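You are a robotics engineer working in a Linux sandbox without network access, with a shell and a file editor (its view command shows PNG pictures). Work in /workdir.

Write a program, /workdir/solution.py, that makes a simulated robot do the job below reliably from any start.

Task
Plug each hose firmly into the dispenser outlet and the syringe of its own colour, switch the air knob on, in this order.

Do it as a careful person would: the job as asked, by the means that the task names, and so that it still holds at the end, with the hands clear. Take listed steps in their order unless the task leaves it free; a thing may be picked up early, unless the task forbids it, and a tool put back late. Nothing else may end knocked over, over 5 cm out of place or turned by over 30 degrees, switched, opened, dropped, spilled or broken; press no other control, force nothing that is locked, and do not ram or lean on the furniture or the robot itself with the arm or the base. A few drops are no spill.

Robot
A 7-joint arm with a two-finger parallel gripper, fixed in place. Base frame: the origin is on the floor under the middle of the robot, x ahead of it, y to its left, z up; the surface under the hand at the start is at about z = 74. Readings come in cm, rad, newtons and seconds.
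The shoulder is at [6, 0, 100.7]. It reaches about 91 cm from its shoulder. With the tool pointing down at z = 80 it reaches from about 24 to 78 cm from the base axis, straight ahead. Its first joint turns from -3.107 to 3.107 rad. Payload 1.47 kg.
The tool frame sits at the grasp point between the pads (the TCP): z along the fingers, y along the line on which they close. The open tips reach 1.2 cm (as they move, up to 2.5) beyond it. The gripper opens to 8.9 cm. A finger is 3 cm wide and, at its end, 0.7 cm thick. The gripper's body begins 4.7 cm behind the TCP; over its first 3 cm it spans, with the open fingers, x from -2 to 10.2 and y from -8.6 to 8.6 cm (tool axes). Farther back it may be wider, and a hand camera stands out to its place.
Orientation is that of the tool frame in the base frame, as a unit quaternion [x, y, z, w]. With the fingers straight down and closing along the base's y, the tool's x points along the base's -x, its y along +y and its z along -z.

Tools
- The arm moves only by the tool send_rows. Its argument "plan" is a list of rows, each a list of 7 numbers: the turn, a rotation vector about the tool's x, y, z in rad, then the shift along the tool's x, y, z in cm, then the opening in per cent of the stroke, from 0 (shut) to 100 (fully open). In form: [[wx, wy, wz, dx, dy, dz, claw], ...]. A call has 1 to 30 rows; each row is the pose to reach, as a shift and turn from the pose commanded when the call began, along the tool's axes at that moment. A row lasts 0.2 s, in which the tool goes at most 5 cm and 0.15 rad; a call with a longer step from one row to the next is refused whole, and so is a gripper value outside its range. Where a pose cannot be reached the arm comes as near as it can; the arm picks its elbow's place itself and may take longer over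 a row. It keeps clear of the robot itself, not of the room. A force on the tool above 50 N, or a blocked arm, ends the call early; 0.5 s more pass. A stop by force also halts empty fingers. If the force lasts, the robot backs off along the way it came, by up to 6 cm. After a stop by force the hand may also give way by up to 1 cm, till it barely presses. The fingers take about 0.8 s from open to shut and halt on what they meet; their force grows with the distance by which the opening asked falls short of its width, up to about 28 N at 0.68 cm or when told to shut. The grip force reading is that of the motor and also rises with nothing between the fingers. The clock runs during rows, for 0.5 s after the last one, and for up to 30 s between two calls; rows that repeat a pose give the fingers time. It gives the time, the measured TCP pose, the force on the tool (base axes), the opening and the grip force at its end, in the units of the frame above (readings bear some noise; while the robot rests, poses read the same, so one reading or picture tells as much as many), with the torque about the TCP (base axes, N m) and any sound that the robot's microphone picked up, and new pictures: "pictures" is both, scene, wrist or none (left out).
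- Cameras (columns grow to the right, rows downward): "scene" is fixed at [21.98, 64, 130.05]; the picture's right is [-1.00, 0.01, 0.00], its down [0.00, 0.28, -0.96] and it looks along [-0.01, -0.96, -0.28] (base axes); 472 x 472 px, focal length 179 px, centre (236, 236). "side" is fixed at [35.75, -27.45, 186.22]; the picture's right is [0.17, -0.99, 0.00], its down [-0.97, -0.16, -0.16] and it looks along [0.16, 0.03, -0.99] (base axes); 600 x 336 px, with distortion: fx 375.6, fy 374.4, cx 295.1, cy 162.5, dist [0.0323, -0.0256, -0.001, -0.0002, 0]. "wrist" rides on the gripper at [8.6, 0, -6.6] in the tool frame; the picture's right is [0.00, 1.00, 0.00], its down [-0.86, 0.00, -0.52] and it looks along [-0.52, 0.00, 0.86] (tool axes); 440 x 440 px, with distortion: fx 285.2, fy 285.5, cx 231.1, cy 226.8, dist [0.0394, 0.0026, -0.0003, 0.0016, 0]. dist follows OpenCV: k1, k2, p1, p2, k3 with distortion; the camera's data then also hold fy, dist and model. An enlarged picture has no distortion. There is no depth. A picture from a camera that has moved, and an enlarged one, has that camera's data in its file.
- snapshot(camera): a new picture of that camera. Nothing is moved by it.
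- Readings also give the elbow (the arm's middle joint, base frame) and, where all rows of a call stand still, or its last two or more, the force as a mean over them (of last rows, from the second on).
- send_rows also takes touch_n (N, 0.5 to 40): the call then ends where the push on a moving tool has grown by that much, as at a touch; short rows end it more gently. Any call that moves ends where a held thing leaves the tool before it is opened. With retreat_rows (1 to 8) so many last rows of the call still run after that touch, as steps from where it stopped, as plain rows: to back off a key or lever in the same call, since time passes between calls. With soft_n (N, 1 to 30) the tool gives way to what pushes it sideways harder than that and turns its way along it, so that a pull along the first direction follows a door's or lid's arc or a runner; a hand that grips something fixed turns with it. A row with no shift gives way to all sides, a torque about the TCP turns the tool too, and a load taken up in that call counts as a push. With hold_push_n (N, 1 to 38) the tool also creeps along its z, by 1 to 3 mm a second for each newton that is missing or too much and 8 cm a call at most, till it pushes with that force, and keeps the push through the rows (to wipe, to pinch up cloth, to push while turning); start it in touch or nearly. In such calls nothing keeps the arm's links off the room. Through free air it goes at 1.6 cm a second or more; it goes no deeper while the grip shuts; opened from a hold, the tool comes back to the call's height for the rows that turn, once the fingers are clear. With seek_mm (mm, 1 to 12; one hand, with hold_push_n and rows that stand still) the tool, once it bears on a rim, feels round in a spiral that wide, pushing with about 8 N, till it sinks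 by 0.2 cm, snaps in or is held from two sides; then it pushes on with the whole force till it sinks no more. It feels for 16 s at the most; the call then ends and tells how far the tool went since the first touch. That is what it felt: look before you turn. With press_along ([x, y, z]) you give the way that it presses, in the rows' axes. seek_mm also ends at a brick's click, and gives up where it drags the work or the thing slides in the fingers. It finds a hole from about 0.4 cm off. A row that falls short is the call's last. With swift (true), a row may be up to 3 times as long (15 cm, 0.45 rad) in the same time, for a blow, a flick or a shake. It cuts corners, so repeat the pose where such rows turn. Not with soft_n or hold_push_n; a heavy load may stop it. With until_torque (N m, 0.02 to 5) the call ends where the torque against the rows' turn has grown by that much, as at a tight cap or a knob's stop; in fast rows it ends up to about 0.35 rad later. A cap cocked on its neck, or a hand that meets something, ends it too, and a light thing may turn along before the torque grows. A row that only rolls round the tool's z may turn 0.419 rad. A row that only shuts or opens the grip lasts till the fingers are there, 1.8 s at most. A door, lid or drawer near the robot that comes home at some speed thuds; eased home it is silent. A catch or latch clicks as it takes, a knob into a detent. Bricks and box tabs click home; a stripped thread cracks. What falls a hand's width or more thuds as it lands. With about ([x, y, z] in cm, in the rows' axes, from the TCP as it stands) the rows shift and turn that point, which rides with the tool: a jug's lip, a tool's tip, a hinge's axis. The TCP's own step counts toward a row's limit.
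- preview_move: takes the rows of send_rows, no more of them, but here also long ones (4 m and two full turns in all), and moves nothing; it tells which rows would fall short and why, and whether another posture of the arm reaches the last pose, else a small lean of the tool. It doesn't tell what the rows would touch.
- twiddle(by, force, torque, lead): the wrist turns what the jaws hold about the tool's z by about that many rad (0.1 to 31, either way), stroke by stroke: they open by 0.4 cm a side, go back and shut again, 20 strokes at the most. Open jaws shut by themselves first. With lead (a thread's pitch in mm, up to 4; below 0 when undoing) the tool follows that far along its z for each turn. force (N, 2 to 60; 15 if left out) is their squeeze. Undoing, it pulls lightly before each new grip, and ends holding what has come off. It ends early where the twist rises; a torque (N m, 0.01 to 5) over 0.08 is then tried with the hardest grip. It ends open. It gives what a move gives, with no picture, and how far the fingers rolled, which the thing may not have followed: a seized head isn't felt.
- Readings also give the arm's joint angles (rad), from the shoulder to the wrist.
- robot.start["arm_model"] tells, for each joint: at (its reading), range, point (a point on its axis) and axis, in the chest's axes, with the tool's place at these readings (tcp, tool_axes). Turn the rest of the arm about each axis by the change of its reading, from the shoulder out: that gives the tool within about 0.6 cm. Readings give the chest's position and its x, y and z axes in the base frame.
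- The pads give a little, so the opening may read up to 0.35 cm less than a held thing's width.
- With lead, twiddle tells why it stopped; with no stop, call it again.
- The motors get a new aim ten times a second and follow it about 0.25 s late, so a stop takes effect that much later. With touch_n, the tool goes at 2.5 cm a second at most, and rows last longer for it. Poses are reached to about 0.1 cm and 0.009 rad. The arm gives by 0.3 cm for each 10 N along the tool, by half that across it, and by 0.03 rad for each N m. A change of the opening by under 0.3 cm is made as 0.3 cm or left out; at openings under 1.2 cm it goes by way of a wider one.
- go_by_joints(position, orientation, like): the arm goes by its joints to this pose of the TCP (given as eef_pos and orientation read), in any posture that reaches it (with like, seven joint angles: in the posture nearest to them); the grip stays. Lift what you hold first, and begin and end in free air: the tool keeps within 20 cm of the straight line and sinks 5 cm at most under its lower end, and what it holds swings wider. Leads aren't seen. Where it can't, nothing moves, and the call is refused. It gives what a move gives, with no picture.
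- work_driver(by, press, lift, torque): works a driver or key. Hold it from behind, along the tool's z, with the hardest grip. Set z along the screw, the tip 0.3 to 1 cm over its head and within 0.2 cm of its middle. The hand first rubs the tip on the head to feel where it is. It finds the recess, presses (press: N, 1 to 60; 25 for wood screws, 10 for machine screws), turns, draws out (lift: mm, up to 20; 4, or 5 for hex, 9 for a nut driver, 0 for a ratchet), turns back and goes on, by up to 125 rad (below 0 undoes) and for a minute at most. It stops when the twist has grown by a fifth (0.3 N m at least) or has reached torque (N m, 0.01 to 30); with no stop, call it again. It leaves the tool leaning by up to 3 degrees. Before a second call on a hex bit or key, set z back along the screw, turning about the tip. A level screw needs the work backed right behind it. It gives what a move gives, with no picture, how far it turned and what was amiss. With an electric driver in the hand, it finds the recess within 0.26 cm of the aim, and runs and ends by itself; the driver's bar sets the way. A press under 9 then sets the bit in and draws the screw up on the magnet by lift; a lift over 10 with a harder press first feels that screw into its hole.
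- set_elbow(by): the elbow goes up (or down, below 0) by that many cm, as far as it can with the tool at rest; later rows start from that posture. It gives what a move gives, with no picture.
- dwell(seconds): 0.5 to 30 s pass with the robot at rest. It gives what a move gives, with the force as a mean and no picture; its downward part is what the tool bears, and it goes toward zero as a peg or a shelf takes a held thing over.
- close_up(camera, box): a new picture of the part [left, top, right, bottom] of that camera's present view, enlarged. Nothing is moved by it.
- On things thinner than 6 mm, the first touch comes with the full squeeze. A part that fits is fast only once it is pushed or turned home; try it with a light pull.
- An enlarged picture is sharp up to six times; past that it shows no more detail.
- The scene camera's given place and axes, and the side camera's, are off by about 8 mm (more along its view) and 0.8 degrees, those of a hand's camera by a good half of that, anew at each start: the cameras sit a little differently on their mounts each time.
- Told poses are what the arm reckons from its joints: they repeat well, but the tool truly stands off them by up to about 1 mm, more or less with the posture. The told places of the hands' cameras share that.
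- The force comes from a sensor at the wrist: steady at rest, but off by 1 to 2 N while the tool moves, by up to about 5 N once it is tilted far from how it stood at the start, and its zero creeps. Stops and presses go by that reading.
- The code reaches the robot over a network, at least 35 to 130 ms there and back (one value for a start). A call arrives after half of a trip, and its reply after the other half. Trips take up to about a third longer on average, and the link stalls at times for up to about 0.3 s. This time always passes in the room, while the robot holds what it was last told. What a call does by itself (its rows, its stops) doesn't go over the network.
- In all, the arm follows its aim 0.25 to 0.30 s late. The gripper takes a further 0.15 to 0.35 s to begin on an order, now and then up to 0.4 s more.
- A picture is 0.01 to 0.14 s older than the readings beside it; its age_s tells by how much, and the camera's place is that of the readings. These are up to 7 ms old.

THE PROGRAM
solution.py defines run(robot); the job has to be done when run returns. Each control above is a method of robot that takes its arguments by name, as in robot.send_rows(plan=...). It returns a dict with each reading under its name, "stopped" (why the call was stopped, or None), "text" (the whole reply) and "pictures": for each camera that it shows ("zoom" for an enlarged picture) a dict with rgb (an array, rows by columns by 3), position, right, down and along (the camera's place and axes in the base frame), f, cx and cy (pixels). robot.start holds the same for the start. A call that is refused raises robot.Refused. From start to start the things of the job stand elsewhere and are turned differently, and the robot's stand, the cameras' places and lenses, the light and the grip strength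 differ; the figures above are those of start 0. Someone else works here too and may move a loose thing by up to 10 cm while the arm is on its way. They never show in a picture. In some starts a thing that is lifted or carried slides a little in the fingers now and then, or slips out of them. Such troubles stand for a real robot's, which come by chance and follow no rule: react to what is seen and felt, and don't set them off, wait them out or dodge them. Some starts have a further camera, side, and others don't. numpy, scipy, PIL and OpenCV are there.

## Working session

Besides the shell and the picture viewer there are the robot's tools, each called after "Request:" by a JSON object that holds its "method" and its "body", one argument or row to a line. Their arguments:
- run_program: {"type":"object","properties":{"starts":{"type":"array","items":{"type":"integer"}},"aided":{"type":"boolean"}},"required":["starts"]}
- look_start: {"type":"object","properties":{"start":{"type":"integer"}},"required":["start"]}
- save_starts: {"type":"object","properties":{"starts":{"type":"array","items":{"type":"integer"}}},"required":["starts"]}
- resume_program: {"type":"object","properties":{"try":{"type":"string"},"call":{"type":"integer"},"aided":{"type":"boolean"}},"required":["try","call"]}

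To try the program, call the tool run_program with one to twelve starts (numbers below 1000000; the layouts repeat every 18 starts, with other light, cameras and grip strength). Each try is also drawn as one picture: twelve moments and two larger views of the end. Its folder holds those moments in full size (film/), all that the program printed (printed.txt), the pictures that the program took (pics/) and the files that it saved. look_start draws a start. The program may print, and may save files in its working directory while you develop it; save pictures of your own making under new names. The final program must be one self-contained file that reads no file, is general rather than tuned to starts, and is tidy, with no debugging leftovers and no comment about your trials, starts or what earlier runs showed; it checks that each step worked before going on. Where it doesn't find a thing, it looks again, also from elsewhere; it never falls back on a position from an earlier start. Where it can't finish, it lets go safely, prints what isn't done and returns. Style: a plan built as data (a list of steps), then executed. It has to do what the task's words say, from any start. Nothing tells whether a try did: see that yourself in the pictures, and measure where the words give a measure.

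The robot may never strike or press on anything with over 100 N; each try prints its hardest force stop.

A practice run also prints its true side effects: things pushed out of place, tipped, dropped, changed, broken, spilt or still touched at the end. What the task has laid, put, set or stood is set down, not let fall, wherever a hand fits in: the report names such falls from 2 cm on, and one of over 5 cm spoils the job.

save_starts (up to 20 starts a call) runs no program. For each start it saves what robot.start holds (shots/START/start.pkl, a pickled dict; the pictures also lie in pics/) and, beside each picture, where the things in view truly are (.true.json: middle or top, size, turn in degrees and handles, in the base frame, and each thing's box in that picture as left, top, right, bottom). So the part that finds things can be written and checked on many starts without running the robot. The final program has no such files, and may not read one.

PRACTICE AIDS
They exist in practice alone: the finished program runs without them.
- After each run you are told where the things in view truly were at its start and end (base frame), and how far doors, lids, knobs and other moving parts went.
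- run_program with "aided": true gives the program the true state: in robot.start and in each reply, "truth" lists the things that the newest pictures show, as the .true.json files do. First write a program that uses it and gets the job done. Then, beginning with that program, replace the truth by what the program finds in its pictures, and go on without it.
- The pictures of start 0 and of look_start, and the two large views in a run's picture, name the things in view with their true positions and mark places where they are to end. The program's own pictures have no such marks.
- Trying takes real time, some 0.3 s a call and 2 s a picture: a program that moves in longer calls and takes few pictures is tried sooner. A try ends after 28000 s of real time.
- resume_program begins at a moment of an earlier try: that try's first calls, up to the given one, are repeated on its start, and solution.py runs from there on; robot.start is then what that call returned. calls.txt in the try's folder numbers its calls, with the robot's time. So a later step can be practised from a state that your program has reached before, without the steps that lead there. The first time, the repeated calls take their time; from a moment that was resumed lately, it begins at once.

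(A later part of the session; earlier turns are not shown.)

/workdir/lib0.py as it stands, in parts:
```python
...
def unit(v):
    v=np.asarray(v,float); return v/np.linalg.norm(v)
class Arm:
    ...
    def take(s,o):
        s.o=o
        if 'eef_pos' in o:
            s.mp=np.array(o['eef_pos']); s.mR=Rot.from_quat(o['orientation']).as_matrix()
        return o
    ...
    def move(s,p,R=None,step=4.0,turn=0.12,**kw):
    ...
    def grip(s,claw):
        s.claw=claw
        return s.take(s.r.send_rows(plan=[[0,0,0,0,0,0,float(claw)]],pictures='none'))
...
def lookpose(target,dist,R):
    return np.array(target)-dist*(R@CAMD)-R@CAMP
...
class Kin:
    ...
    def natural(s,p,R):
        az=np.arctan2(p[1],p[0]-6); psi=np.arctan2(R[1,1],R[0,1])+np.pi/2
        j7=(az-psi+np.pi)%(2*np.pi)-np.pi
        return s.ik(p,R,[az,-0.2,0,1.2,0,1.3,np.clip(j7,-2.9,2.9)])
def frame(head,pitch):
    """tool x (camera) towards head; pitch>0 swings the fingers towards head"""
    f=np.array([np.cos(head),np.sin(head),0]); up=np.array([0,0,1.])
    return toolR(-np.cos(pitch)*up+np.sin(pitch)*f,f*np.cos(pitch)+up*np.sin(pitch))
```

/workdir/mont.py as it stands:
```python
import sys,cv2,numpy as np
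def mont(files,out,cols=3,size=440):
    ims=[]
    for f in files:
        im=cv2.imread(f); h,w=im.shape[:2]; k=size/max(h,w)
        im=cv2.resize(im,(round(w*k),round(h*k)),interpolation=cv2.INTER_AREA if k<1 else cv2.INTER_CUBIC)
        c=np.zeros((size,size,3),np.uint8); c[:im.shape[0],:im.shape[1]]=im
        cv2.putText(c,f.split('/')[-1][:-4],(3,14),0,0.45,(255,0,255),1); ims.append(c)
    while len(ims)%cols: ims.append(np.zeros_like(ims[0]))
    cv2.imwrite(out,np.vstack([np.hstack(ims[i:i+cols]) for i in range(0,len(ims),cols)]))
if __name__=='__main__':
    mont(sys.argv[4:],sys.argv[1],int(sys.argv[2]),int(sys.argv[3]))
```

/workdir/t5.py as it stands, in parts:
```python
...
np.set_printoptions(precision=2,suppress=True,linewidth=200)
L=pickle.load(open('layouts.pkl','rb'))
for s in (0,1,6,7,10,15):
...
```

View /workdir/v/a.png

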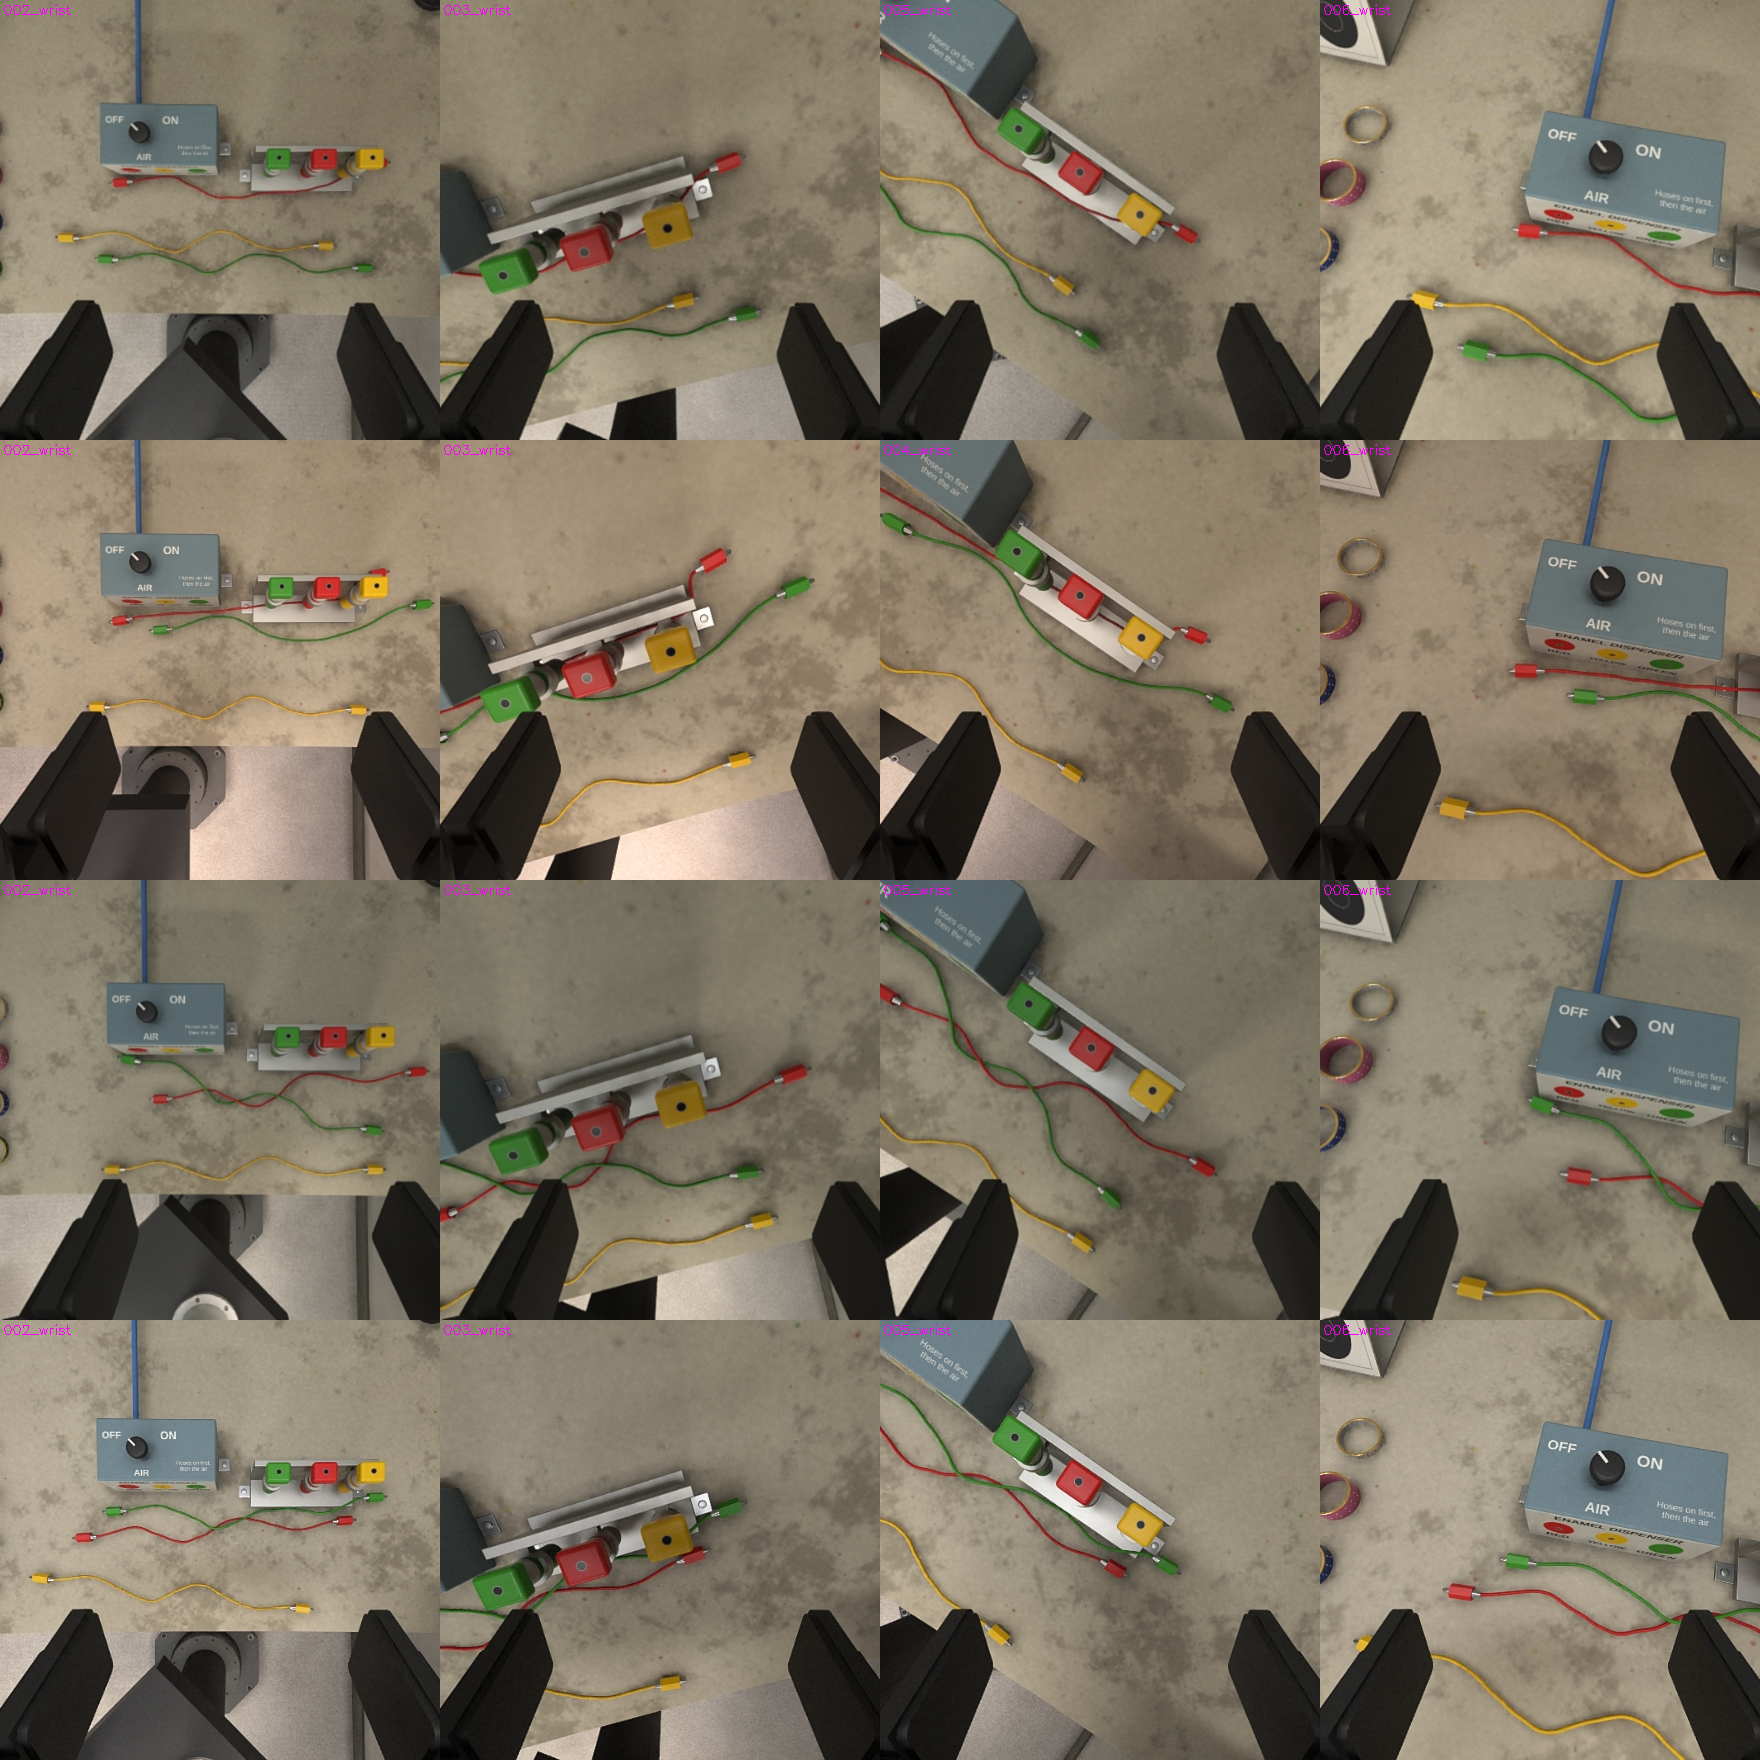

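View /workdir/v/b.png

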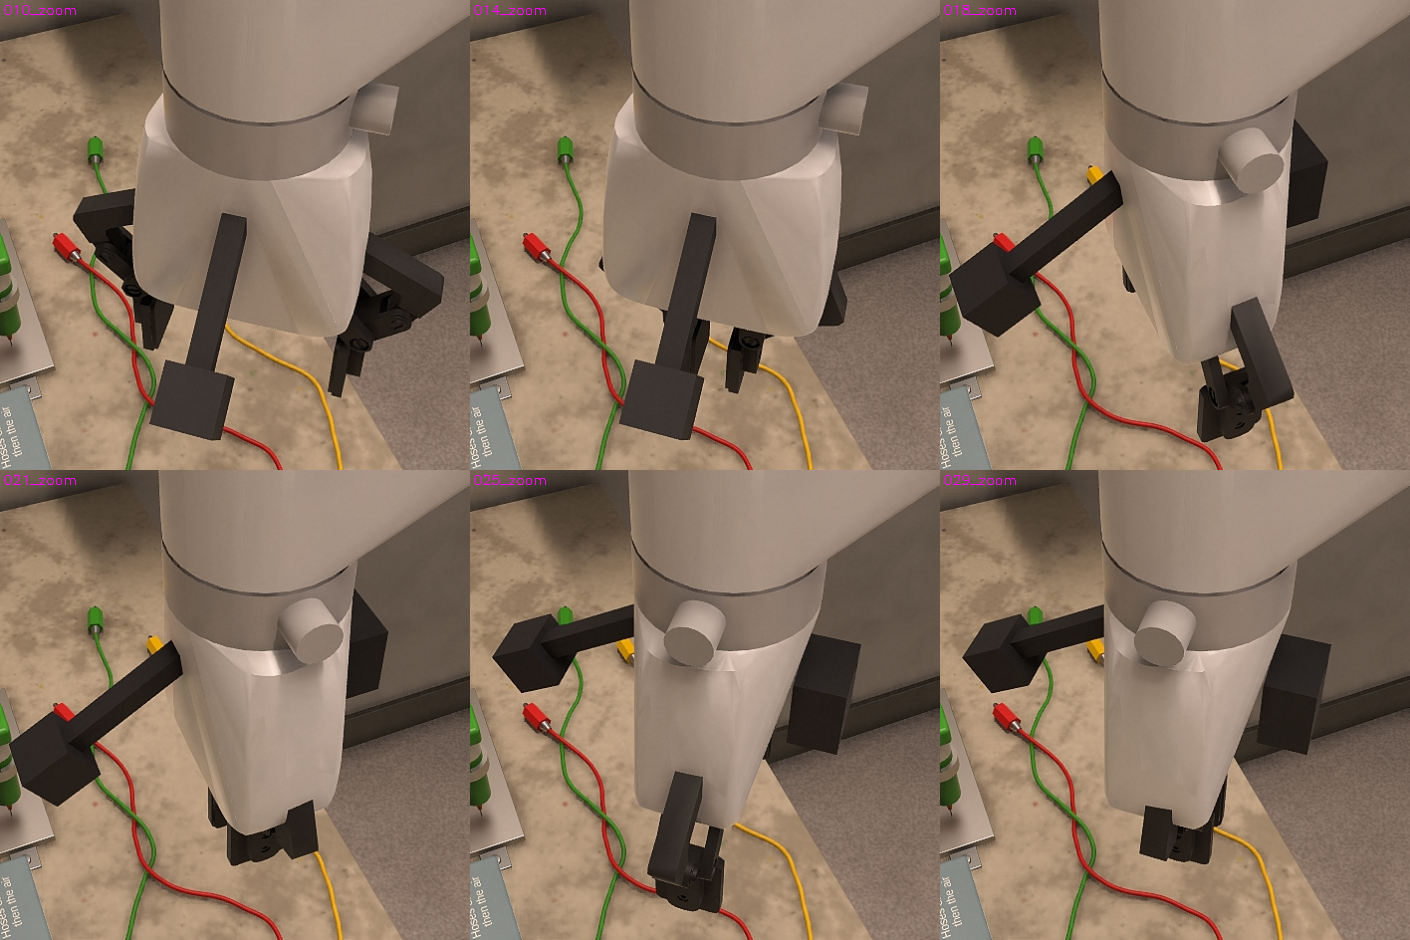

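```bash
cd /workdir; cat >> lib0.py <<'E'
LOG=open('log.txt','a') if __name__!='lib0' else None
def log(*a):
    print(*a,file=LOG,flush=True)
def proj(c,P):
    d=np.array(P)-c['position']; z=d@c['along']
    return c['cx']+c['f']*(d@c['right'])/z, c['cy']+c['f']*(d@c['down'])/z
def truthframe(robot):
    tr=robot.start['truth']
    k=np.array([t for t in tr if t['name']=='air knob'][0]['centre'])
    yw=[t['yaw'] for t in tr if t['name']=='yellow hose plug'][0]
    al=np.radians(45*round(yw/45))
    return al,lambda u,v,z:np.array([k[0]+u*np.cos(al)-v*np.sin(al),k[1]+u*np.sin(al)+v*np.cos(al),z])
def gbj(a,K,p,R):
    q,e=K.natural(p,R); log('want',q.round(2),round(e,4))
    try:
        o=a.take(a.r.go_by_joints(position=[float(x) for x in p],orientation=[float(x) for x in Rot.from_matrix(R).as_quat()],like=[float(x) for x in q]))
        log(o['joint angles'],o['stopped'],(a.mp-p).round(2)); a.p=a.mp.copy(); a.R=a.mR.copy(); return True
    except a.r.Refused as ex: log('refused',ex)
def zoom(robot,c,pts,margin):
    uv=np.array([proj(c,p) for p in pts]); m=(uv.min(0)+uv.max(0))/2; h=max((uv.max(0)-uv.min(0)).max()/2+margin,37)
    h=min(h,219); m=np.clip(m,h,440-h)
    return robot.close_up(camera='wrist',box=[int(m[0]-h),int(m[1]-h),int(m[0]-h)+int(2*h),int(m[1]-h)+int(2*h)])['pictures']['zoom']
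E
cat lib0.py > solution.py; cat >> solution.py <<'E'
def run(robot):
    a=Arm(robot); K=Kin(robot.start); al,W=truthframe(robot)
    outs=[W(-5,v,78.5) for v in (4,-2,-8)]; caps=[W(-4.6,v,88.2) for v in (-20.3,-26.9,-33.6)]
    r=np.radians
    R=frame(al,0.54); gbj(a,K,lookpose(W(-15,-14,74),55,R),R); robot.snapshot(camera='wrist')
    for pts,d,hd,pt in ((outs,30,140,-10),(caps,24,130,0),(caps,24,80,40),(caps,24,0,31),(caps,24,-90,30),(caps,24,-150,0),(outs,30,-140,-10)):
        R=frame(al+r(hd),r(pt))
        if gbj(a,K,lookpose(pts[1],d,R),R):
            c=robot.snapshot(camera='wrist')['pictures']['wrist']
            zoom(robot,c,pts,25)
E
```

```text
(no output)
```

Request:
{"method": "run_program", "body": {
  "starts": [0,6,8,10],
  "aided": true
}}

```text
start 0: the program ran to its end; ended at 18 s after 19 calls; force stops 0; side effects: none; picture: runs/004_start0/film.png
truly, at the start (base frame, cm): yellow hose middle [44.5, -17.7, 74.3]; yellow hose plug middle [45.4, 6.5, 74.7], turned -2.0 degrees; yellow hose plug middle [43.7, -41.9, 74.7], turned 178.0 degrees; green hose middle [57.1, -34.7, 74.3]; green hose plug middle [53.9, -10.6, 74.7], turned 8.0 degrees; green hose plug middle [60.4, -58.6, 74.7], turned -172.0 degrees; red hose middle [51.7, -13.8, 74.3]; red hose plug middle [50.0, 10.3, 74.7], turned 4.0 degrees; red hose plug middle [53.3, -38.0, 74.7], turned -176.0 degrees; air knob middle [69.6, -11.1, 84.2], turned to 0.0 degrees (shut 0.0, open 90.0); green bangle middle [47.0, 20.4, 74.4], turned 143.0 degrees; wide blue bangle middle [55.7, 20.4, 74.7], turned 124.0 degrees
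truly, at the end (base frame, cm): yellow hose middle [44.5, -17.7, 74.3]; yellow hose plug middle [45.4, 6.5, 74.7], turned -2.0 degrees; yellow hose plug middle [43.7, -41.9, 74.7], turned 178.0 degrees; green hose middle [57.1, -34.7, 74.3]; green hose plug middle [53.9, -10.6, 74.7], turned 8.0 degrees; green hose plug middle [60.4, -58.6, 74.7], turned -172.0 degrees; red hose middle [51.7, -13.8, 74.3]; red hose plug middle [50.0, 10.3, 74.7], turned 4.0 degrees; red hose plug middle [53.3, -38.0, 74.7], turned -176.0 degrees; air knob middle [69.6, -11.1, 84.2], turned to 0.0 degrees (shut 0.0, open 90.0)
truly, parts that move: air knob turns from 0 (shut) to 90 (open) degrees: 0 at the start, 0 to 0 on the way, 0 at the end

start 6: the program ran to its end; ended at 20 s after 21 calls; force stops 0; side effects: none; picture: runs/004_start6/film.png
truly, at the start (base frame, cm): yellow hose middle [57.6, 11.4, 74.4]; yellow hose plug middle [38.5, 26.0, 74.8], turned 49.0 degrees; yellow hose plug middle [76.8, -3.1, 74.7], turned -128.0 degrees; green hose middle [50.5, 19.5, 74.4]; green hose plug middle [32.9, 35.7, 74.7], turned 47.0 degrees; green hose plug middle [68.5, 4.0, 74.7], turned -125.0 degrees; red hose middle [62.7, 21.6, 74.3]; red hose plug middle [43.9, 36.7, 74.7], turned 54.0 degrees; red hose plug middle [83.2, 8.3, 74.7], turned -126.0 degrees; air knob middle [53.5, 44.9, 84.2], turned to 0.0 degrees (shut 0.0, open 90.0)
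truly, at the end (base frame, cm): yellow hose middle [57.6, 11.4, 74.4]; yellow hose plug middle [38.5, 26.0, 74.8], turned 49.0 degrees; yellow hose plug middle [76.8, -3.1, 74.7], turned -128.0 degrees; green hose middle [50.5, 19.5, 74.4]; green hose plug middle [32.9, 35.7, 74.7], turned 47.0 degrees; green hose plug middle [68.5, 4.0, 74.7], turned -125.0 degrees; red hose middle [62.7, 21.6, 74.3]; red hose plug middle [43.9, 36.7, 74.7], turned 54.0 degrees; red hose plug middle [83.2, 8.3, 74.7], turned -126.0 degrees; air knob middle [53.5, 44.9, 84.2], turned to 0.0 degrees (shut 0.0, open 90.0)
truly, parts that move: air knob turns from 0 (shut) to 90 (open) degrees: 0 at the start, 0 to 0 on the way, 0 at the end

start 8: the program ran to its end; ended at 20 s after 21 calls; force stops 0; side effects: none; picture: runs/004_start8/film.png
truly, at the start (base frame, cm): yellow hose middle [56.6, 10.7, 74.3]; yellow hose plug middle [44.8, 31.7, 74.7], turned 33.0 degrees; yellow hose plug middle [70.9, -9.1, 74.7], turned -147.0 degrees; green hose middle [47.3, 12.1, 74.3]; green hose plug middle [30.4, 29.4, 74.7], turned 44.0 degrees; green hose plug middle [64.3, -5.1, 74.7], turned -136.0 degrees; red hose middle [47.2, 24.1, 74.3]; red hose plug middle [31.3, 42.4, 74.7], turned 41.0 degrees; red hose plug middle [63.1, 5.9, 74.7], turned -139.0 degrees; air knob middle [53.5, 37.8, 84.2], turned to 0.0 degrees (shut 0.0, open 90.0)
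truly, at the end (base frame, cm): yellow hose middle [56.6, 10.7, 74.3]; yellow hose plug middle [44.8, 31.7, 74.7], turned 33.0 degrees; yellow hose plug middle [70.9, -9.1, 74.7], turned -147.0 degrees; green hose middle [47.3, 12.1, 74.3]; green hose plug middle [30.4, 29.4, 74.7], turned 44.0 degrees; green hose plug middle [64.3, -5.1, 74.7], turned -136.0 degrees; red hose middle [47.2, 24.1, 74.3]; red hose plug middle [31.3, 42.4, 74.7], turned 41.0 degrees; red hose plug middle [63.1, 5.9, 74.7], turned -139.0 degrees; air knob middle [53.5, 37.8, 84.2], turned to 0.0 degrees (shut 0.0, open 90.0)
truly, parts that move: air knob turns from 0 (shut) to 90 (open) degrees: 0 at the start, 0 to 0 on the way, 0 at the end

start 10: the program ran to its end; ended at 20 s after 23 calls; force stops 0; side effects: none; picture: runs/004_start10/film.png
truly, at the start (base frame, cm): yellow hose middle [28.4, -13.4, 74.3]; yellow hose plug middle [28.1, 10.8, 74.8], turned -9.0 degrees; yellow hose plug middle [29.9, -37.6, 74.7], turned -178.0 degrees; green hose middle [31.1, 1.2, 74.3]; green hose plug middle [28.6, 25.3, 74.7], turned 2.0 degrees; green hose plug middle [34.0, -22.7, 74.7], turned -174.0 degrees; red hose middle [36.6, -0.1, 74.3]; red hose plug middle [33.9, 23.9, 74.7], turned 6.0 degrees; red hose plug middle [39.2, -24.2, 74.7], turned -174.0 degrees; air knob middle [54.6, 8.9, 84.2], turned to 0.0 degrees (shut 0.0, open 90.0)
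truly, at the end (base frame, cm): yellow hose middle [28.4, -13.4, 74.3]; yellow hose plug middle [28.1, 10.8, 74.8], turned -9.0 degrees; yellow hose plug middle [29.9, -37.6, 74.7], turned -178.0 degrees; green hose middle [31.1, 1.2, 74.3]; green hose plug middle [28.6, 25.3, 74.7], turned 2.0 degrees; green hose plug middle [34.0, -22.7, 74.7], turned -174.0 degrees; red hose middle [36.6, -0.1, 74.3]; red hose plug middle [33.9, 23.9, 74.7], turned 6.0 degrees; red hose plug middle [39.2, -24.2, 74.7], turned -174.0 degrees; air knob middle [54.6, 8.9, 84.2], turned to 0.0 degrees (shut 0.0, open 90.0)
truly, parts that move: air knob turns from 0 (shut) to 90 (open) degrees: 0 at the start, 0 to 0 on the way, 0 at the end
```

```bash
cd /workdir; ls runs/004_start0; cat runs/004_start0/log.txt | cut -c1-220; cat runs/004_start6/log.txt | grep -B1 refused | cut -c1-220;  cat runs/004_start10/log.txt| cut -c1-220; python3 mont.py v/a.png 7 250 $(for s in 10 8 6 0; do ls runs/004_start$s/pics/*zoom.png ; done); cat runs/004_start0/pics/*zoom.json | head -c 400
```

```text
calls.txt
film
film.png
log.txt
pics
printed.txt
solution.py
want [-0.6  -0.2  -0.03  1.8   0.34  1.11 -0.71] 0.0
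[-0.606, -0.202, -0.026, 1.806, 0.34, 1.108, -0.717] None [-0.02  0.03  0.03]
want [-0.1   0.05  0.    2.05 -0.13  0.91 -2.47] 0.0
[-0.272, 0.049, 0.183, 2.046, -0.141, 0.908, -2.454] None [ 0.02 -0.01 -0.03]
want [-0.57  0.85  0.03  0.63 -0.02  1.66 -2.82] 0.0
[-0.576, 0.846, 0.052, 0.641, -0.037, 1.655, -2.813] None [-0.03 -0.   -0.04]
want [-0.98  1.14  0.68  0.42  0.    1.87 -1.92] 0.3585
refused it found no way there; nothing moved
want [-0.75  0.36  0.07  1.58  0.43  0.81 -0.93] 0.0001
[-0.705, 0.358, 0.021, 1.588, 0.454, 0.81, -0.934] None [-0.01  0.06  0.04]
want [-0.31  0.58 -0.1   1.21 -0.46  1.18  1.32] 0.0
[-0.278, 0.578, -0.154, 1.218, -0.431, 1.169, 1.302] None [-0.03  0.03  0.01]
want [-0.62  1.08 -0.01  0.22  0.01  1.83  2.  ] 0.0457
refused it found no way there; nothing moved
want [-0.42  0.2  -0.    1.84  0.18  1.04  1.93] 0.0
[-0.337, 0.197, -0.096, 1.841, 0.204, 1.035, 1.911] None [-0.01 -0.02 -0.02]
want [-0.16  1.03  0.65  0.64  0.07  1.79 -1.85] 0.2238
refused it found no way there; nothing moved
want [-0.16 -0.95 -0.05  2.33  0.07  1.24 -0.21] 0.0
[-0.157, -0.948, -0.049, 2.321, 0.059, 1.241, -0.197] None [0.05 0.02 0.01]
want [ 0.45 -0.34 -0.01  2.43 -0.19  0.99 -1.9 ] 0.0
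[0.452, -0.337, -0.009, 2.423, -0.195, 0.995, -1.899] None [ 0.02  0.05 -0.02]
want [-0.33 -0.12 -0.01  2.02 -0.    1.25 -2.62] 0.0
[-0.318, -0.12, -0.031, 2.016, 0.0, 1.246, -2.616] None [-0.02 -0.04  0.02]
want [-0.84  0.33  0.06  1.56  0.54  1.67 -2.23] 0.0
[-0.824, 0.333, 0.051, 1.557, 0.543, 1.674, -2.232] None [0.03 0.01 0.01]
want [-0.4  -0.45 -0.1   2.5   0.35  0.64 -0.73] 0.0001
[-0.386, -0.452, -0.108, 2.503, 0.335, 0.634, -0.719] None [-0.02  0.03 -0.01]
want [-0.11 -0.11  0.03  2.08 -0.57  1.18  1.71] 0.0001
[-0.175, -0.112, 0.091, 2.086, -0.557, 1.176, 1.702] None [-0.01  0.03  0.03]
want [-0.46 -0.08  0.01  1.98  0.    1.25  2.16] 0.0
[-0.346, -0.084, -0.106, 1.976, -0.007, 1.25, 2.171] None [-0.02 -0.02  0.02]
want [-0.08 -0.47  0.03  2.54  0.16  0.95  2.3 ] 0.0
[-0.108, -0.476, 0.052, 2.548, 0.176, 0.944, 2.293] None [-0.05  0.07 -0.02]
{"position": [49.45, -0.34, 101.09], "right": [0.6443, 0.7647, -0.0007], "down": [0.5752, -0.484, 0.6595], "along": [0.5039, -0.4253, -0.7518], "f": 917.9, "cx": 209.3, "cy": 230.5, "age_s": 0.048}{"position": [56.93, -28.45, 108.74], "right": [0.7662, 0.6426, 0.0024], "down": [0.5493, -0.6569, 0.5165], "along": [0.3335, -0.3944, -0.8562], "f": 817.6, "cx": 206.2, "cy": 233.4, "age_s": 0.037}{"pos
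```

View /workdir/v/a.png

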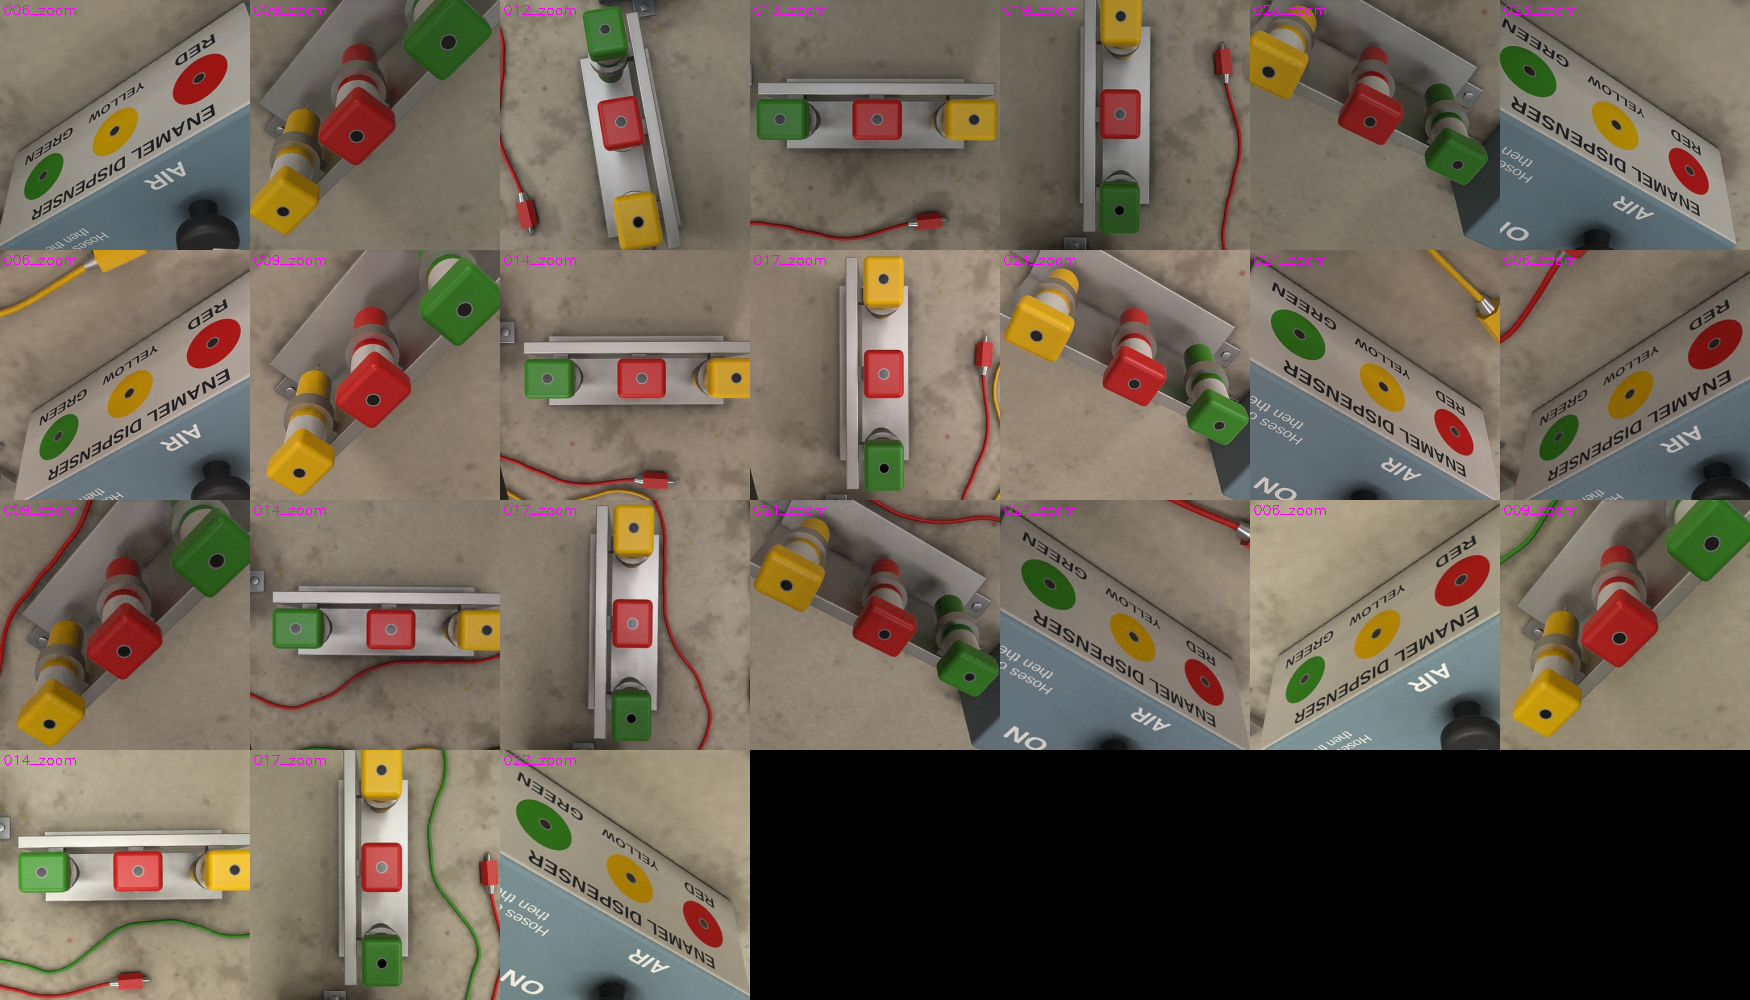

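```bash
cd /workdir; cat > vis0.py <<'E'
from scipy import ndimage
from scipy.optimize import least_squares
COLOURS=('red','yellow','green')
class View:
    """One picture with its pinhole model; `mount` corrects the told camera pose."""
    def __init__(s,pic,gain=None,mount=None):
        s.rgb=np.asarray(pic['rgb']); s.f=float(pic['f']); s.fy=float(pic.get('fy',s.f)); s.c=np.array([pic['cx'],pic['cy']],float)
        s.dist=np.array(pic['dist'],float) if pic.get('dist') is not None else np.zeros(5)
        s.K=np.array([[s.f,0,s.c[0]],[0,s.fy,s.c[1]],[0,0,1]])
        s.told_pos=np.array(pic['position'],float)
        s.told_R=Rot.from_matrix(np.column_stack([pic['right'],pic['down'],pic['along']])).as_matrix()
        s.gain=np.ones(3) if gain is None else gain
        s.remount(np.zeros(6) if mount is None else mount)
    def remount(s,m):
        s.pos=s.told_pos+s.told_R@m[:3]; s.R=s.told_R@Rot.from_rotvec(m[3:]).as_matrix()
    def project(s,P):
        q=(np.asarray(P,float)-s.pos)@s.R; z=np.maximum(q[...,2],1e-3); x,y=q[...,0]/z,q[...,1]/z
        k1,k2,p1,p2,k3=s.dist; r2=np.minimum(x*x+y*y,3.0); g=1+r2*(k1+r2*(k2+r2*k3))
        return np.stack([s.f*(x*g+2*p1*x*y+p2*(r2+2*x*x)),s.fy*(y*g+p1*(r2+2*y*y)+2*p2*x*y)],-1)+s.c
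    def rays(s,uv):
        uv=np.asarray(uv,float); xy=cv2.undistortPoints(uv.reshape(-1,1,2),s.K,s.dist)[:,0]
        d=np.c_[xy,np.ones(len(xy))]@s.R.T
        return (d/np.linalg.norm(d,axis=1,keepdims=True)).reshape(uv.shape[:-1]+(3,))
    def on_level(s,uv,z):
        d=s.rays(uv); return s.pos+d*((z-s.pos[2])/d[...,2:])
    def scale(s,P):
        return s.f/max((np.asarray(P)-s.pos)@s.R[:,2],1e-3)
    def strength(s,colour):
        im=cv2.GaussianBlur(s.rgb.astype(np.float32),(0,0),0.7)*s.gain.astype(np.float32)
        r,g,b=im[...,0],im[...,1],im[...,2]; top=im.max(2)+12
        if colour=='red': return (r-np.maximum(g,b)-1.0*np.abs(g-b))/top
        if colour=='green': return (g-np.maximum(r,b))/top
        return (np.minimum(r,g)-b-np.maximum(0,0.6*r-g)*2-np.maximum(0,g-r)*3)/top
LEVEL={'red':0.25,'yellow':0.28,'green':0.15}
def holes(view,colour):
    st=view.strength(colour); m=st>LEVEL[colour]
    isl,n=ndimage.label(ndimage.binary_fill_holes(m)&~m); out=[]
    for i,sl in enumerate(ndimage.find_objects(isl),1):
        sl=tuple(slice(max(a.start-6,0),a.stop+6) for a in sl); core=isl[sl]==i
        if core.sum()<3: continue
        near=ndimage.binary_dilation(core,iterations=3); ring=ndimage.binary_dilation(near,iterations=2)&~near
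        hi=np.median(st[sl][ring]); w=np.clip((0.75*hi-st[sl])/(0.5*hi),0,1)*near
        if w.sum()<2: continue
        cy,cx=ndimage.center_of_mass(w); out.append((np.array([cx+sl[1].start,cy+sl[0].start]),w.sum(),m[sl][ring].mean()))
    return out
E
cat > off.py <<'E'
import json,glob,os
exec(open('lib0.py').read().replace("if __name__!='lib0' else None","if False else None"))
exec(open('vis0.py').read())
np.set_printoptions(precision=2,suppress=True,linewidth=200)
L=pickle.load(open('layouts.pkl','rb'))
def pic(f):
    c=json.load(open(f[:-4]+'.json')); c['rgb']=cv2.imread(f)[:,:,::-1]; return c
def frameof(s):
    l=L[s%18]; a=np.radians(l['yaw'])
    W=lambda u,v,z:np.array([l['knob'][0]+u*np.cos(a)-v*np.sin(a),l['knob'][1]+u*np.sin(a)+v*np.cos(a),z])
    U=lambda P:np.array([(P[0]-l['knob'][0])*np.cos(a)+(P[1]-l['knob'][1])*np.sin(a),-(P[0]-l['knob'][0])*np.sin(a)+(P[1]-l['knob'][1])*np.cos(a),P[2]])
    return a,W,U
E
cat > t6.py <<'E'
exec(open('off.py').read())
for s in (0,6,8,10):
    a,W,U=frameof(s); fs=sorted(glob.glob(f'runs/004_start{s}/pics/*.png'))
    ov=pic([f for f in fs if 'wrist' in f][1]); med=np.median(ov['rgb'][:280].reshape(-1,3),0); gain=med.mean()/med
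    P0=np.array([W(-5,v,78.5) for v in (4,-2,-8)]+[W(-4.6,v,88.2) for v in (-20.3,-26.9,-33.6)]); cols=['red','yellow','green','green','red','yellow']
    obs=[];Vs=[]
    for f in fs:
        if 'zoom' not in f: continue
        v=View(pic(f),gain); Vs.append(v)
        for i in range(6):
            uv=v.project(P0[i]); hs=[h for h in holes(v,cols[i]) if np.linalg.norm(h[0]-uv)<1.5*v.scale(P0[i])]
            if hs:
                h=max(hs,key=lambda h:h[1]); obs.append((v,i,h[0]))
    def res(x,full=True):
        for v in Vs: v.remount(x[:6])
        P=x[6:].reshape(-1,3)
        return np.r_[np.concatenate([(v.project(P[i])-uv)/v.scale(P[i]) for v,i,uv in obs])/0.04,x[:3]/0.4,x[3:6]/0.007]
    r=least_squares(res,np.r_[np.zeros(6),P0.ravel()]); cov=np.linalg.inv(r.jac.T@r.jac)
    print(s,med,len(obs),'mount',r.x[:3],np.degrees(r.x[3:6]),'sd',np.sqrt(np.diag(cov))[:3],np.degrees(np.sqrt(np.diag(cov))[3:6]),'rms',np.sqrt(np.mean(r.fun[:-6]**2))*0.04)
    print(np.array([U(p) for p in r.x[6:].reshape(-1,3)]).T)
    print((r.fun[:-6]*0.4).round(1))
E
python3 t6.py
```

```text
0 [144. 134. 113.] 15 mount [-0.38  0.24  0.01] [-0.09 -0.04  0.01] sd [0.1  0.13 0.4 ] [0.29 0.23 0.4 ] rms 0.00438442362705931
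[[ -4.64  -4.6   -4.56  -4.63  -4.58  -4.54]
 [  3.56  -2.34  -8.24 -20.72 -27.36 -33.99]
 [ 78.55  78.55  78.55  88.48  88.49  88.49]]
[ 0.   0.   0.   0.   0.   0.1  0.   0.   0.   0.   0.   0.   0.   0.  -0.   0.1 -0.1  0.1  0.  -0.  -0.1 -0.  -0.1 -0.1  0.  -0.   0.  -0.   0.  -0.1]
6 [130. 119. 106.] 18 mount [-0.38 -0.22 -0.01] [ 0.16 -0.4  -0.01] sd [0.1  0.11 0.4 ] [0.26 0.23 0.39] rms 0.011115756655883187
[[ -4.53  -4.58  -4.64  -4.47  -4.52  -4.58]
 [  3.42  -2.42  -8.25 -20.86 -27.4  -33.95]
 [ 78.59  78.59  78.58  88.54  88.53  88.52]]
[-0.  -0.1 -0.  -0.1 -0.  -0.  -0.  -0.1 -0.  -0.1  0.1 -0.2 -0.  -0.1  0.  -0.1  0.1 -0.1  0.2  0.2  0.2  0.1  0.2  0.  -0.3  0.1 -0.2  0.1 -0.1  0.1 -0.   0.1 -0.   0.1 -0.   0. ]
8 [150. 135. 118.] 18 mount [-0.56 -0.2   0.02] [ 0.19 -0.01  0.05] sd [0.1  0.11 0.4 ] [0.26 0.23 0.39] rms 0.01073843996104933
[[ -4.54  -4.56  -4.58  -4.52  -4.53  -4.54]
 [  3.35  -2.45  -8.25 -20.92 -27.42 -33.93]
 [ 78.52  78.53  78.53  88.45  88.44  88.44]]
[ 0.   0.   0.   0.   0.   0.   0.  -0.   0.  -0.   0.1 -0.  -0.1  0.2 -0.   0.2  0.1  0.2 -0.2 -0.2 -0.2 -0.2 -0.2 -0.2  0.1  0.1  0.1  0.   0.1  0.   0.  -0.   0.  -0.   0.  -0. ]
10 [145. 136. 121.] 21 mount [0.39 0.3  0.03] [-0.33 -0.04  0.01] sd [0.09 0.11 0.4 ] [0.25 0.21 0.39] rms 0.012993480890417256
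[[ -4.54  -4.55  -4.57  -4.54  -4.55  -4.56]
 [  3.55  -2.36  -8.27 -20.74 -27.4  -34.05]
 [ 78.52  78.52  78.52  88.45  88.45  88.45]]
[-0.1 -0.1 -0.  -0.  -0.  -0.  -0.3 -0.1 -0.3 -0.1 -0.2 -0.   0.4 -0.1  0.3 -0.1  0.3 -0.   0.1  0.  -0.   0.  -0.1  0.   0.1  0.1  0.1  0.1  0.1  0.1 -0.   0.1 -0.1  0.  -0.1  0.  -0.1  0.1 -0.
  0.  -0.   0. ]
```

```bash
cd /workdir; cat > t6.py <<'E'
exec(open('off.py').read())
for s in (0,6,8,10):
    a,W,U=frameof(s); fs=sorted(glob.glob(f'runs/004_start{s}/pics/*.png'))
    ov=pic([f for f in fs if 'wrist' in f][1]); med=np.median(ov['rgb'][:280].reshape(-1,3),0); gain=med.mean()/med
    P0=np.array([W(-4.6,v,78.5) for v in (3.6,-2.4,-8.4)]+[W(-4.6,v,88.5) for v in (-20.8,-27.4,-34)]); cols=['red','yellow','green','green','red','yellow']
    obs=[];Vs=[]
    for f in fs:
        if 'zoom' not in f and 'wrist' not in f: continue
        v=View(pic(f),gain); v.z='zoom' in f; Vs.append(v)
        for i in range(6):
            uv=v.project(P0[i]); hs=[h for h in holes(v,cols[i]) if np.linalg.norm(h[0]-uv)<1.2*v.scale(P0[i])]
            d=unit(v.pos-P0[i]); n=np.array([0,0,1]) if i>2 else unit(W(-1,0,0)-W(0,0,0))
            if hs and d@n>0.35:
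                h=max(hs,key=lambda h:h[1]); obs.append((v,i,h[0]))
    def res(x,full=True):
        for v in Vs: v.remount(x[:6])
        P=x[10:].reshape(-1,3)
        return np.r_[np.concatenate([(v.project(P[i])+(x[6:8] if v.z else x[8:10])-uv)/np.hypot(0.015*v.scale(P[i]),0.15) for v,i,uv in obs]),x[:3]/0.4,x[3:6]/0.007,x[6:10]/1]
    r=least_squares(res,np.r_[np.zeros(10),P0.ravel()]); cov=np.linalg.inv(r.jac.T@r.jac)
    print(s,len(obs),'mount',r.x[:3],np.degrees(r.x[3:6]),r.x[6:10],'sd',np.sqrt(np.diag(cov))[:3],np.degrees(np.sqrt(np.diag(cov))[3:6]),'rms',np.sqrt(np.mean(r.fun[:-6]**2)))
    print(np.array([U(p) for p in r.x[10:].reshape(-1,3)]).T)
E
python3 t6.py
```

```text
0 24 mount [-0.36  0.22  0.02] [-0.06 -0.02 -0.06] [ 0.69 -0.61  0.07 -0.53] sd [0.06 0.07 0.4 ] [0.16 0.11 0.37] rms 0.34742600120057515
[[ -4.64  -4.6   -4.56  -4.63  -4.58  -4.52]
 [  3.56  -2.33  -8.23 -20.72 -27.36 -33.99]
 [ 78.52  78.53  78.54  88.44  88.45  88.45]]
6 30 mount [-0.37 -0.23 -0.12] [ 0.23 -0.49  0.  ] [-1.   -0.83 -0.72 -0.52] sd [0.05 0.05 0.4 ] [0.12 0.11 0.35] rms 0.7361818620849504
[[ -4.52  -4.58  -4.64  -4.47  -4.53  -4.58]
 [  3.43  -2.43  -8.29 -20.84 -27.41 -33.99]
 [ 78.56  78.56  78.56  88.52  88.52  88.5 ]]
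8 30 mount [-0.62 -0.15  0.03] [0.37 0.12 0.46] [ 0.04 -0.35 -0.34 -0.54] sd [0.05 0.05 0.4 ] [0.12 0.1  0.35] rms 0.9516410617379596
[[ -4.52  -4.56  -4.6   -4.48  -4.54  -4.59]
 [  3.36  -2.44  -8.24 -20.93 -27.43 -33.93]
 [ 78.51  78.49  78.46  88.45  88.43  88.41]]
10 37 mount [0.35 0.23 0.4 ] [-0.45 -0.11 -0.03] [-1.91 -0.32 -1.06 -0.35] sd [0.05 0.05 0.12] [0.11 0.09 0.14] rms 0.6990543251345983
[[ -4.55  -4.56  -4.57  -4.54  -4.55  -4.56]
 [  3.47  -2.37  -8.21 -20.84 -27.39 -33.94]
 [ 78.54  78.54  78.54  88.44  88.44  88.45]]
```

```bash
cd /workdir; cat >> lib0.py <<'E'
def brief(o):
    t=[l for l in o['text'].split('\n') if not l.startswith(('chest','elbow','joint','orientation'))]
    return ' | '.join(t)
def still(a,n,**kw):
    kw.setdefault('pictures','none')
    o=a.take(a.r.send_rows(plan=[[0,0,0,0,0,0,float(a.claw)]]*n,**kw)); return o
def settle(a,p,R,**kw):
    o=a.move(p,R,**kw)
    return o
def graspR(centre,head,tilt,front,low=74.1):
    R=frame(head,tilt); d=np.array([np.cos(head),np.sin(head),0])
    lowc=R@np.array([-1.5,0,2.5]); fc=R@np.array([1.5,0,2.5])
    p=np.array([centre[0],centre[1],0])+d*(front-fc@d); p[2]=low-lowc[2]
    return p,R
def ext(robot,P,h=37,cam='scene'):
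    c=robot.start['pictures'][cam] if cam in robot.start['pictures'] else robot.snapshot(camera=cam)['pictures'][cam]
    u,v=proj(c,P); robot.close_up(camera=cam,box=[int(u-h),int(v-h),int(u+h),int(v+h)])
E
cat lib0.py > solution.py; cat >> solution.py <<'E'
def run(robot):
    a=Arm(robot); K=Kin(robot.start); al,W=truthframe(robot); r=np.radians; up=np.array([0,0,1.])
    a.grip(20)
    R=frame(r(88),0); gbj(a,K,np.array([46,12,90.]),R)
    a.move([46,12,77.2],R); log(brief(a.o))
    o=a.move([46,12,76.0],R,step=0.1,touch_n=3); log('touch',brief(o))
    a.move([46,12,82],R); a.grip(40)
    c=np.array([45.4,6.5,74.75]); head=r(88); tilt=r(12)
    p,R=graspR(c,head,tilt,1.0)
    a.move(p+5*up,R,pictures='wrist'); a.move(p,R,step=1); log('down',p,brief(a.o))
    a.grip(0); log('grip',brief(a.o))
    ch=R.T@(c-a.mp); log('in hand',ch)
    robot.close_up(camera='wrist',box=[160,290,300,430])
    a.move(p+8*up,R,step=1,pictures='wrist'); log('lift',brief(a.o))
    robot.close_up(camera='wrist',box=[160,290,300,430])
    R2=frame(0,tilt); hole=np.array([65.0,-13.44,78.53]); n=np.array([1.,0,0])
    home=hole-1.4*n-R2@ch
    a.move(home-8*n+3*up,R2,step=2,turn=0.08,pictures='both'); log('carried',brief(a.o))
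    a.move(home-1.5*n,R2,step=2,pictures='wrist'); log('pre',home-1.5*n,brief(a.o))
    robot.close_up(camera='wrist',box=[160,290,300,430]); ext(robot,hole)
    for k in range(22):
        o=a.move(home+(-1.1+0.1*k)*n,R2,step=1); log(round(-1.1+0.1*k,1),(a.mp-home).round(2),brief(o))
        if o['stopped'] or o['wrist_force'][0]<-38: break
    robot.close_up(camera='wrist',box=[160,290,300,430]); ext(robot,hole)
    a.move(home,R2); log('relax',brief(a.o))
    a.grip(40); log(brief(a.o))
    a.move(home+10*up-3*n,R2,step=1,pictures='both')
    R=frame(r(140),0); a.move(lookpose(hole,24,R),R,pictures='wrist')
    robot.close_up(camera='wrist',box=[160,160,300,300])
E
```

```text
(no output)
```

Request:
{"method": "run_program", "body": {
  "starts": [0],
  "aided": true
}}

```text
start 0: the program ran to its end; ended at 58 s after 45 calls; force stops 0; side effects: none; picture: runs/005_start0/film.png
truly, at the start (base frame, cm): yellow hose middle [44.5, -17.7, 74.3]; yellow hose plug middle [45.4, 6.5, 74.7], turned -2.0 degrees; yellow hose plug middle [43.7, -41.9, 74.7], turned 178.0 degrees; green hose middle [57.1, -34.7, 74.3]; green hose plug middle [53.9, -10.6, 74.7], turned 8.0 degrees; green hose plug middle [60.4, -58.6, 74.7], turned -172.0 degrees; red hose middle [51.7, -13.8, 74.3]; red hose plug middle [50.0, 10.3, 74.7], turned 4.0 degrees; red hose plug middle [53.3, -38.0, 74.7], turned -176.0 degrees; air knob middle [69.6, -11.1, 84.2], turned to 0.0 degrees (shut 0.0, open 90.0); green bangle middle [47.0, 20.4, 74.4], turned 143.0 degrees; wide blue bangle middle [55.7, 20.4, 74.7], turned 124.0 degrees
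truly, at the end (base frame, cm): yellow hose middle [45.9, -21.4, 75.0]; yellow hose plug middle [63.3, -13.5, 78.3], turned -82.0 degrees; yellow hose plug middle [43.6, -41.8, 74.7], turned -166.0 degrees; green hose middle [57.1, -34.7, 74.3]; green hose plug middle [53.9, -10.6, 74.7], turned 8.0 degrees; green hose plug middle [60.4, -58.6, 74.7], turned -172.0 degrees; red hose middle [51.7, -13.8, 74.3]; red hose plug middle [50.0, 10.3, 74.7], turned 4.0 degrees; red hose plug middle [53.3, -38.0, 74.7], turned -176.0 degrees; air knob middle [69.6, -11.1, 84.2], turned to 0.0 degrees (shut 0.0, open 90.0); wide pink bangle middle [64.4, 20.4, 75.0], turned 107.0 degrees; wide blue bangle middle [55.7, 20.4, 74.7], turned 124.0 degrees; white bangle middle [73.1, 20.4, 74.4], turned 128.0 degrees; green bangle middle [47.0, 20.4, 74.4], turned 143.0 degrees; red bangle middle [64.4, 29.2, 74.4], turned 144.0 degrees; white bangle middle [55.7, 29.2, 74.4], turned 113.0 degrees
truly, parts that move: air knob turns from 0 (shut) to 90 (open) degrees: 0 at the start, 0 to 0 on the way, 0 at the end
STOPPED clock: 10.3
eef_pos: [45.99, 11.94, 76.56]
orientation: [0.72, 0.694, 0.001, 0.0]
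wrist_force: [-0.3, -0.1, 0.0]
ft_torque: [0.01, -0.05, 0.0]
gripper_width: 1.76
grasp_force: 0.0
joint angles: [0.293, 0.22, -0.003, 2.447, 0.005, 0.473, -1.248]
elbow: [17.0, 3.31, 128.09]
joints allow a turn about the tool's z of: [5.061, -1.92]
chest position: [0.0, 0.0, 100.7]
chest axes: [[1.0, 0.0, 0.0], [0.0, 1.0, 0.0], [0.0, 0.0, 1.0]]
stopped in row 9: the force on the tool changed by as much as was asked; the commanded pose now lies on the row's line, as far along as the tool got
```

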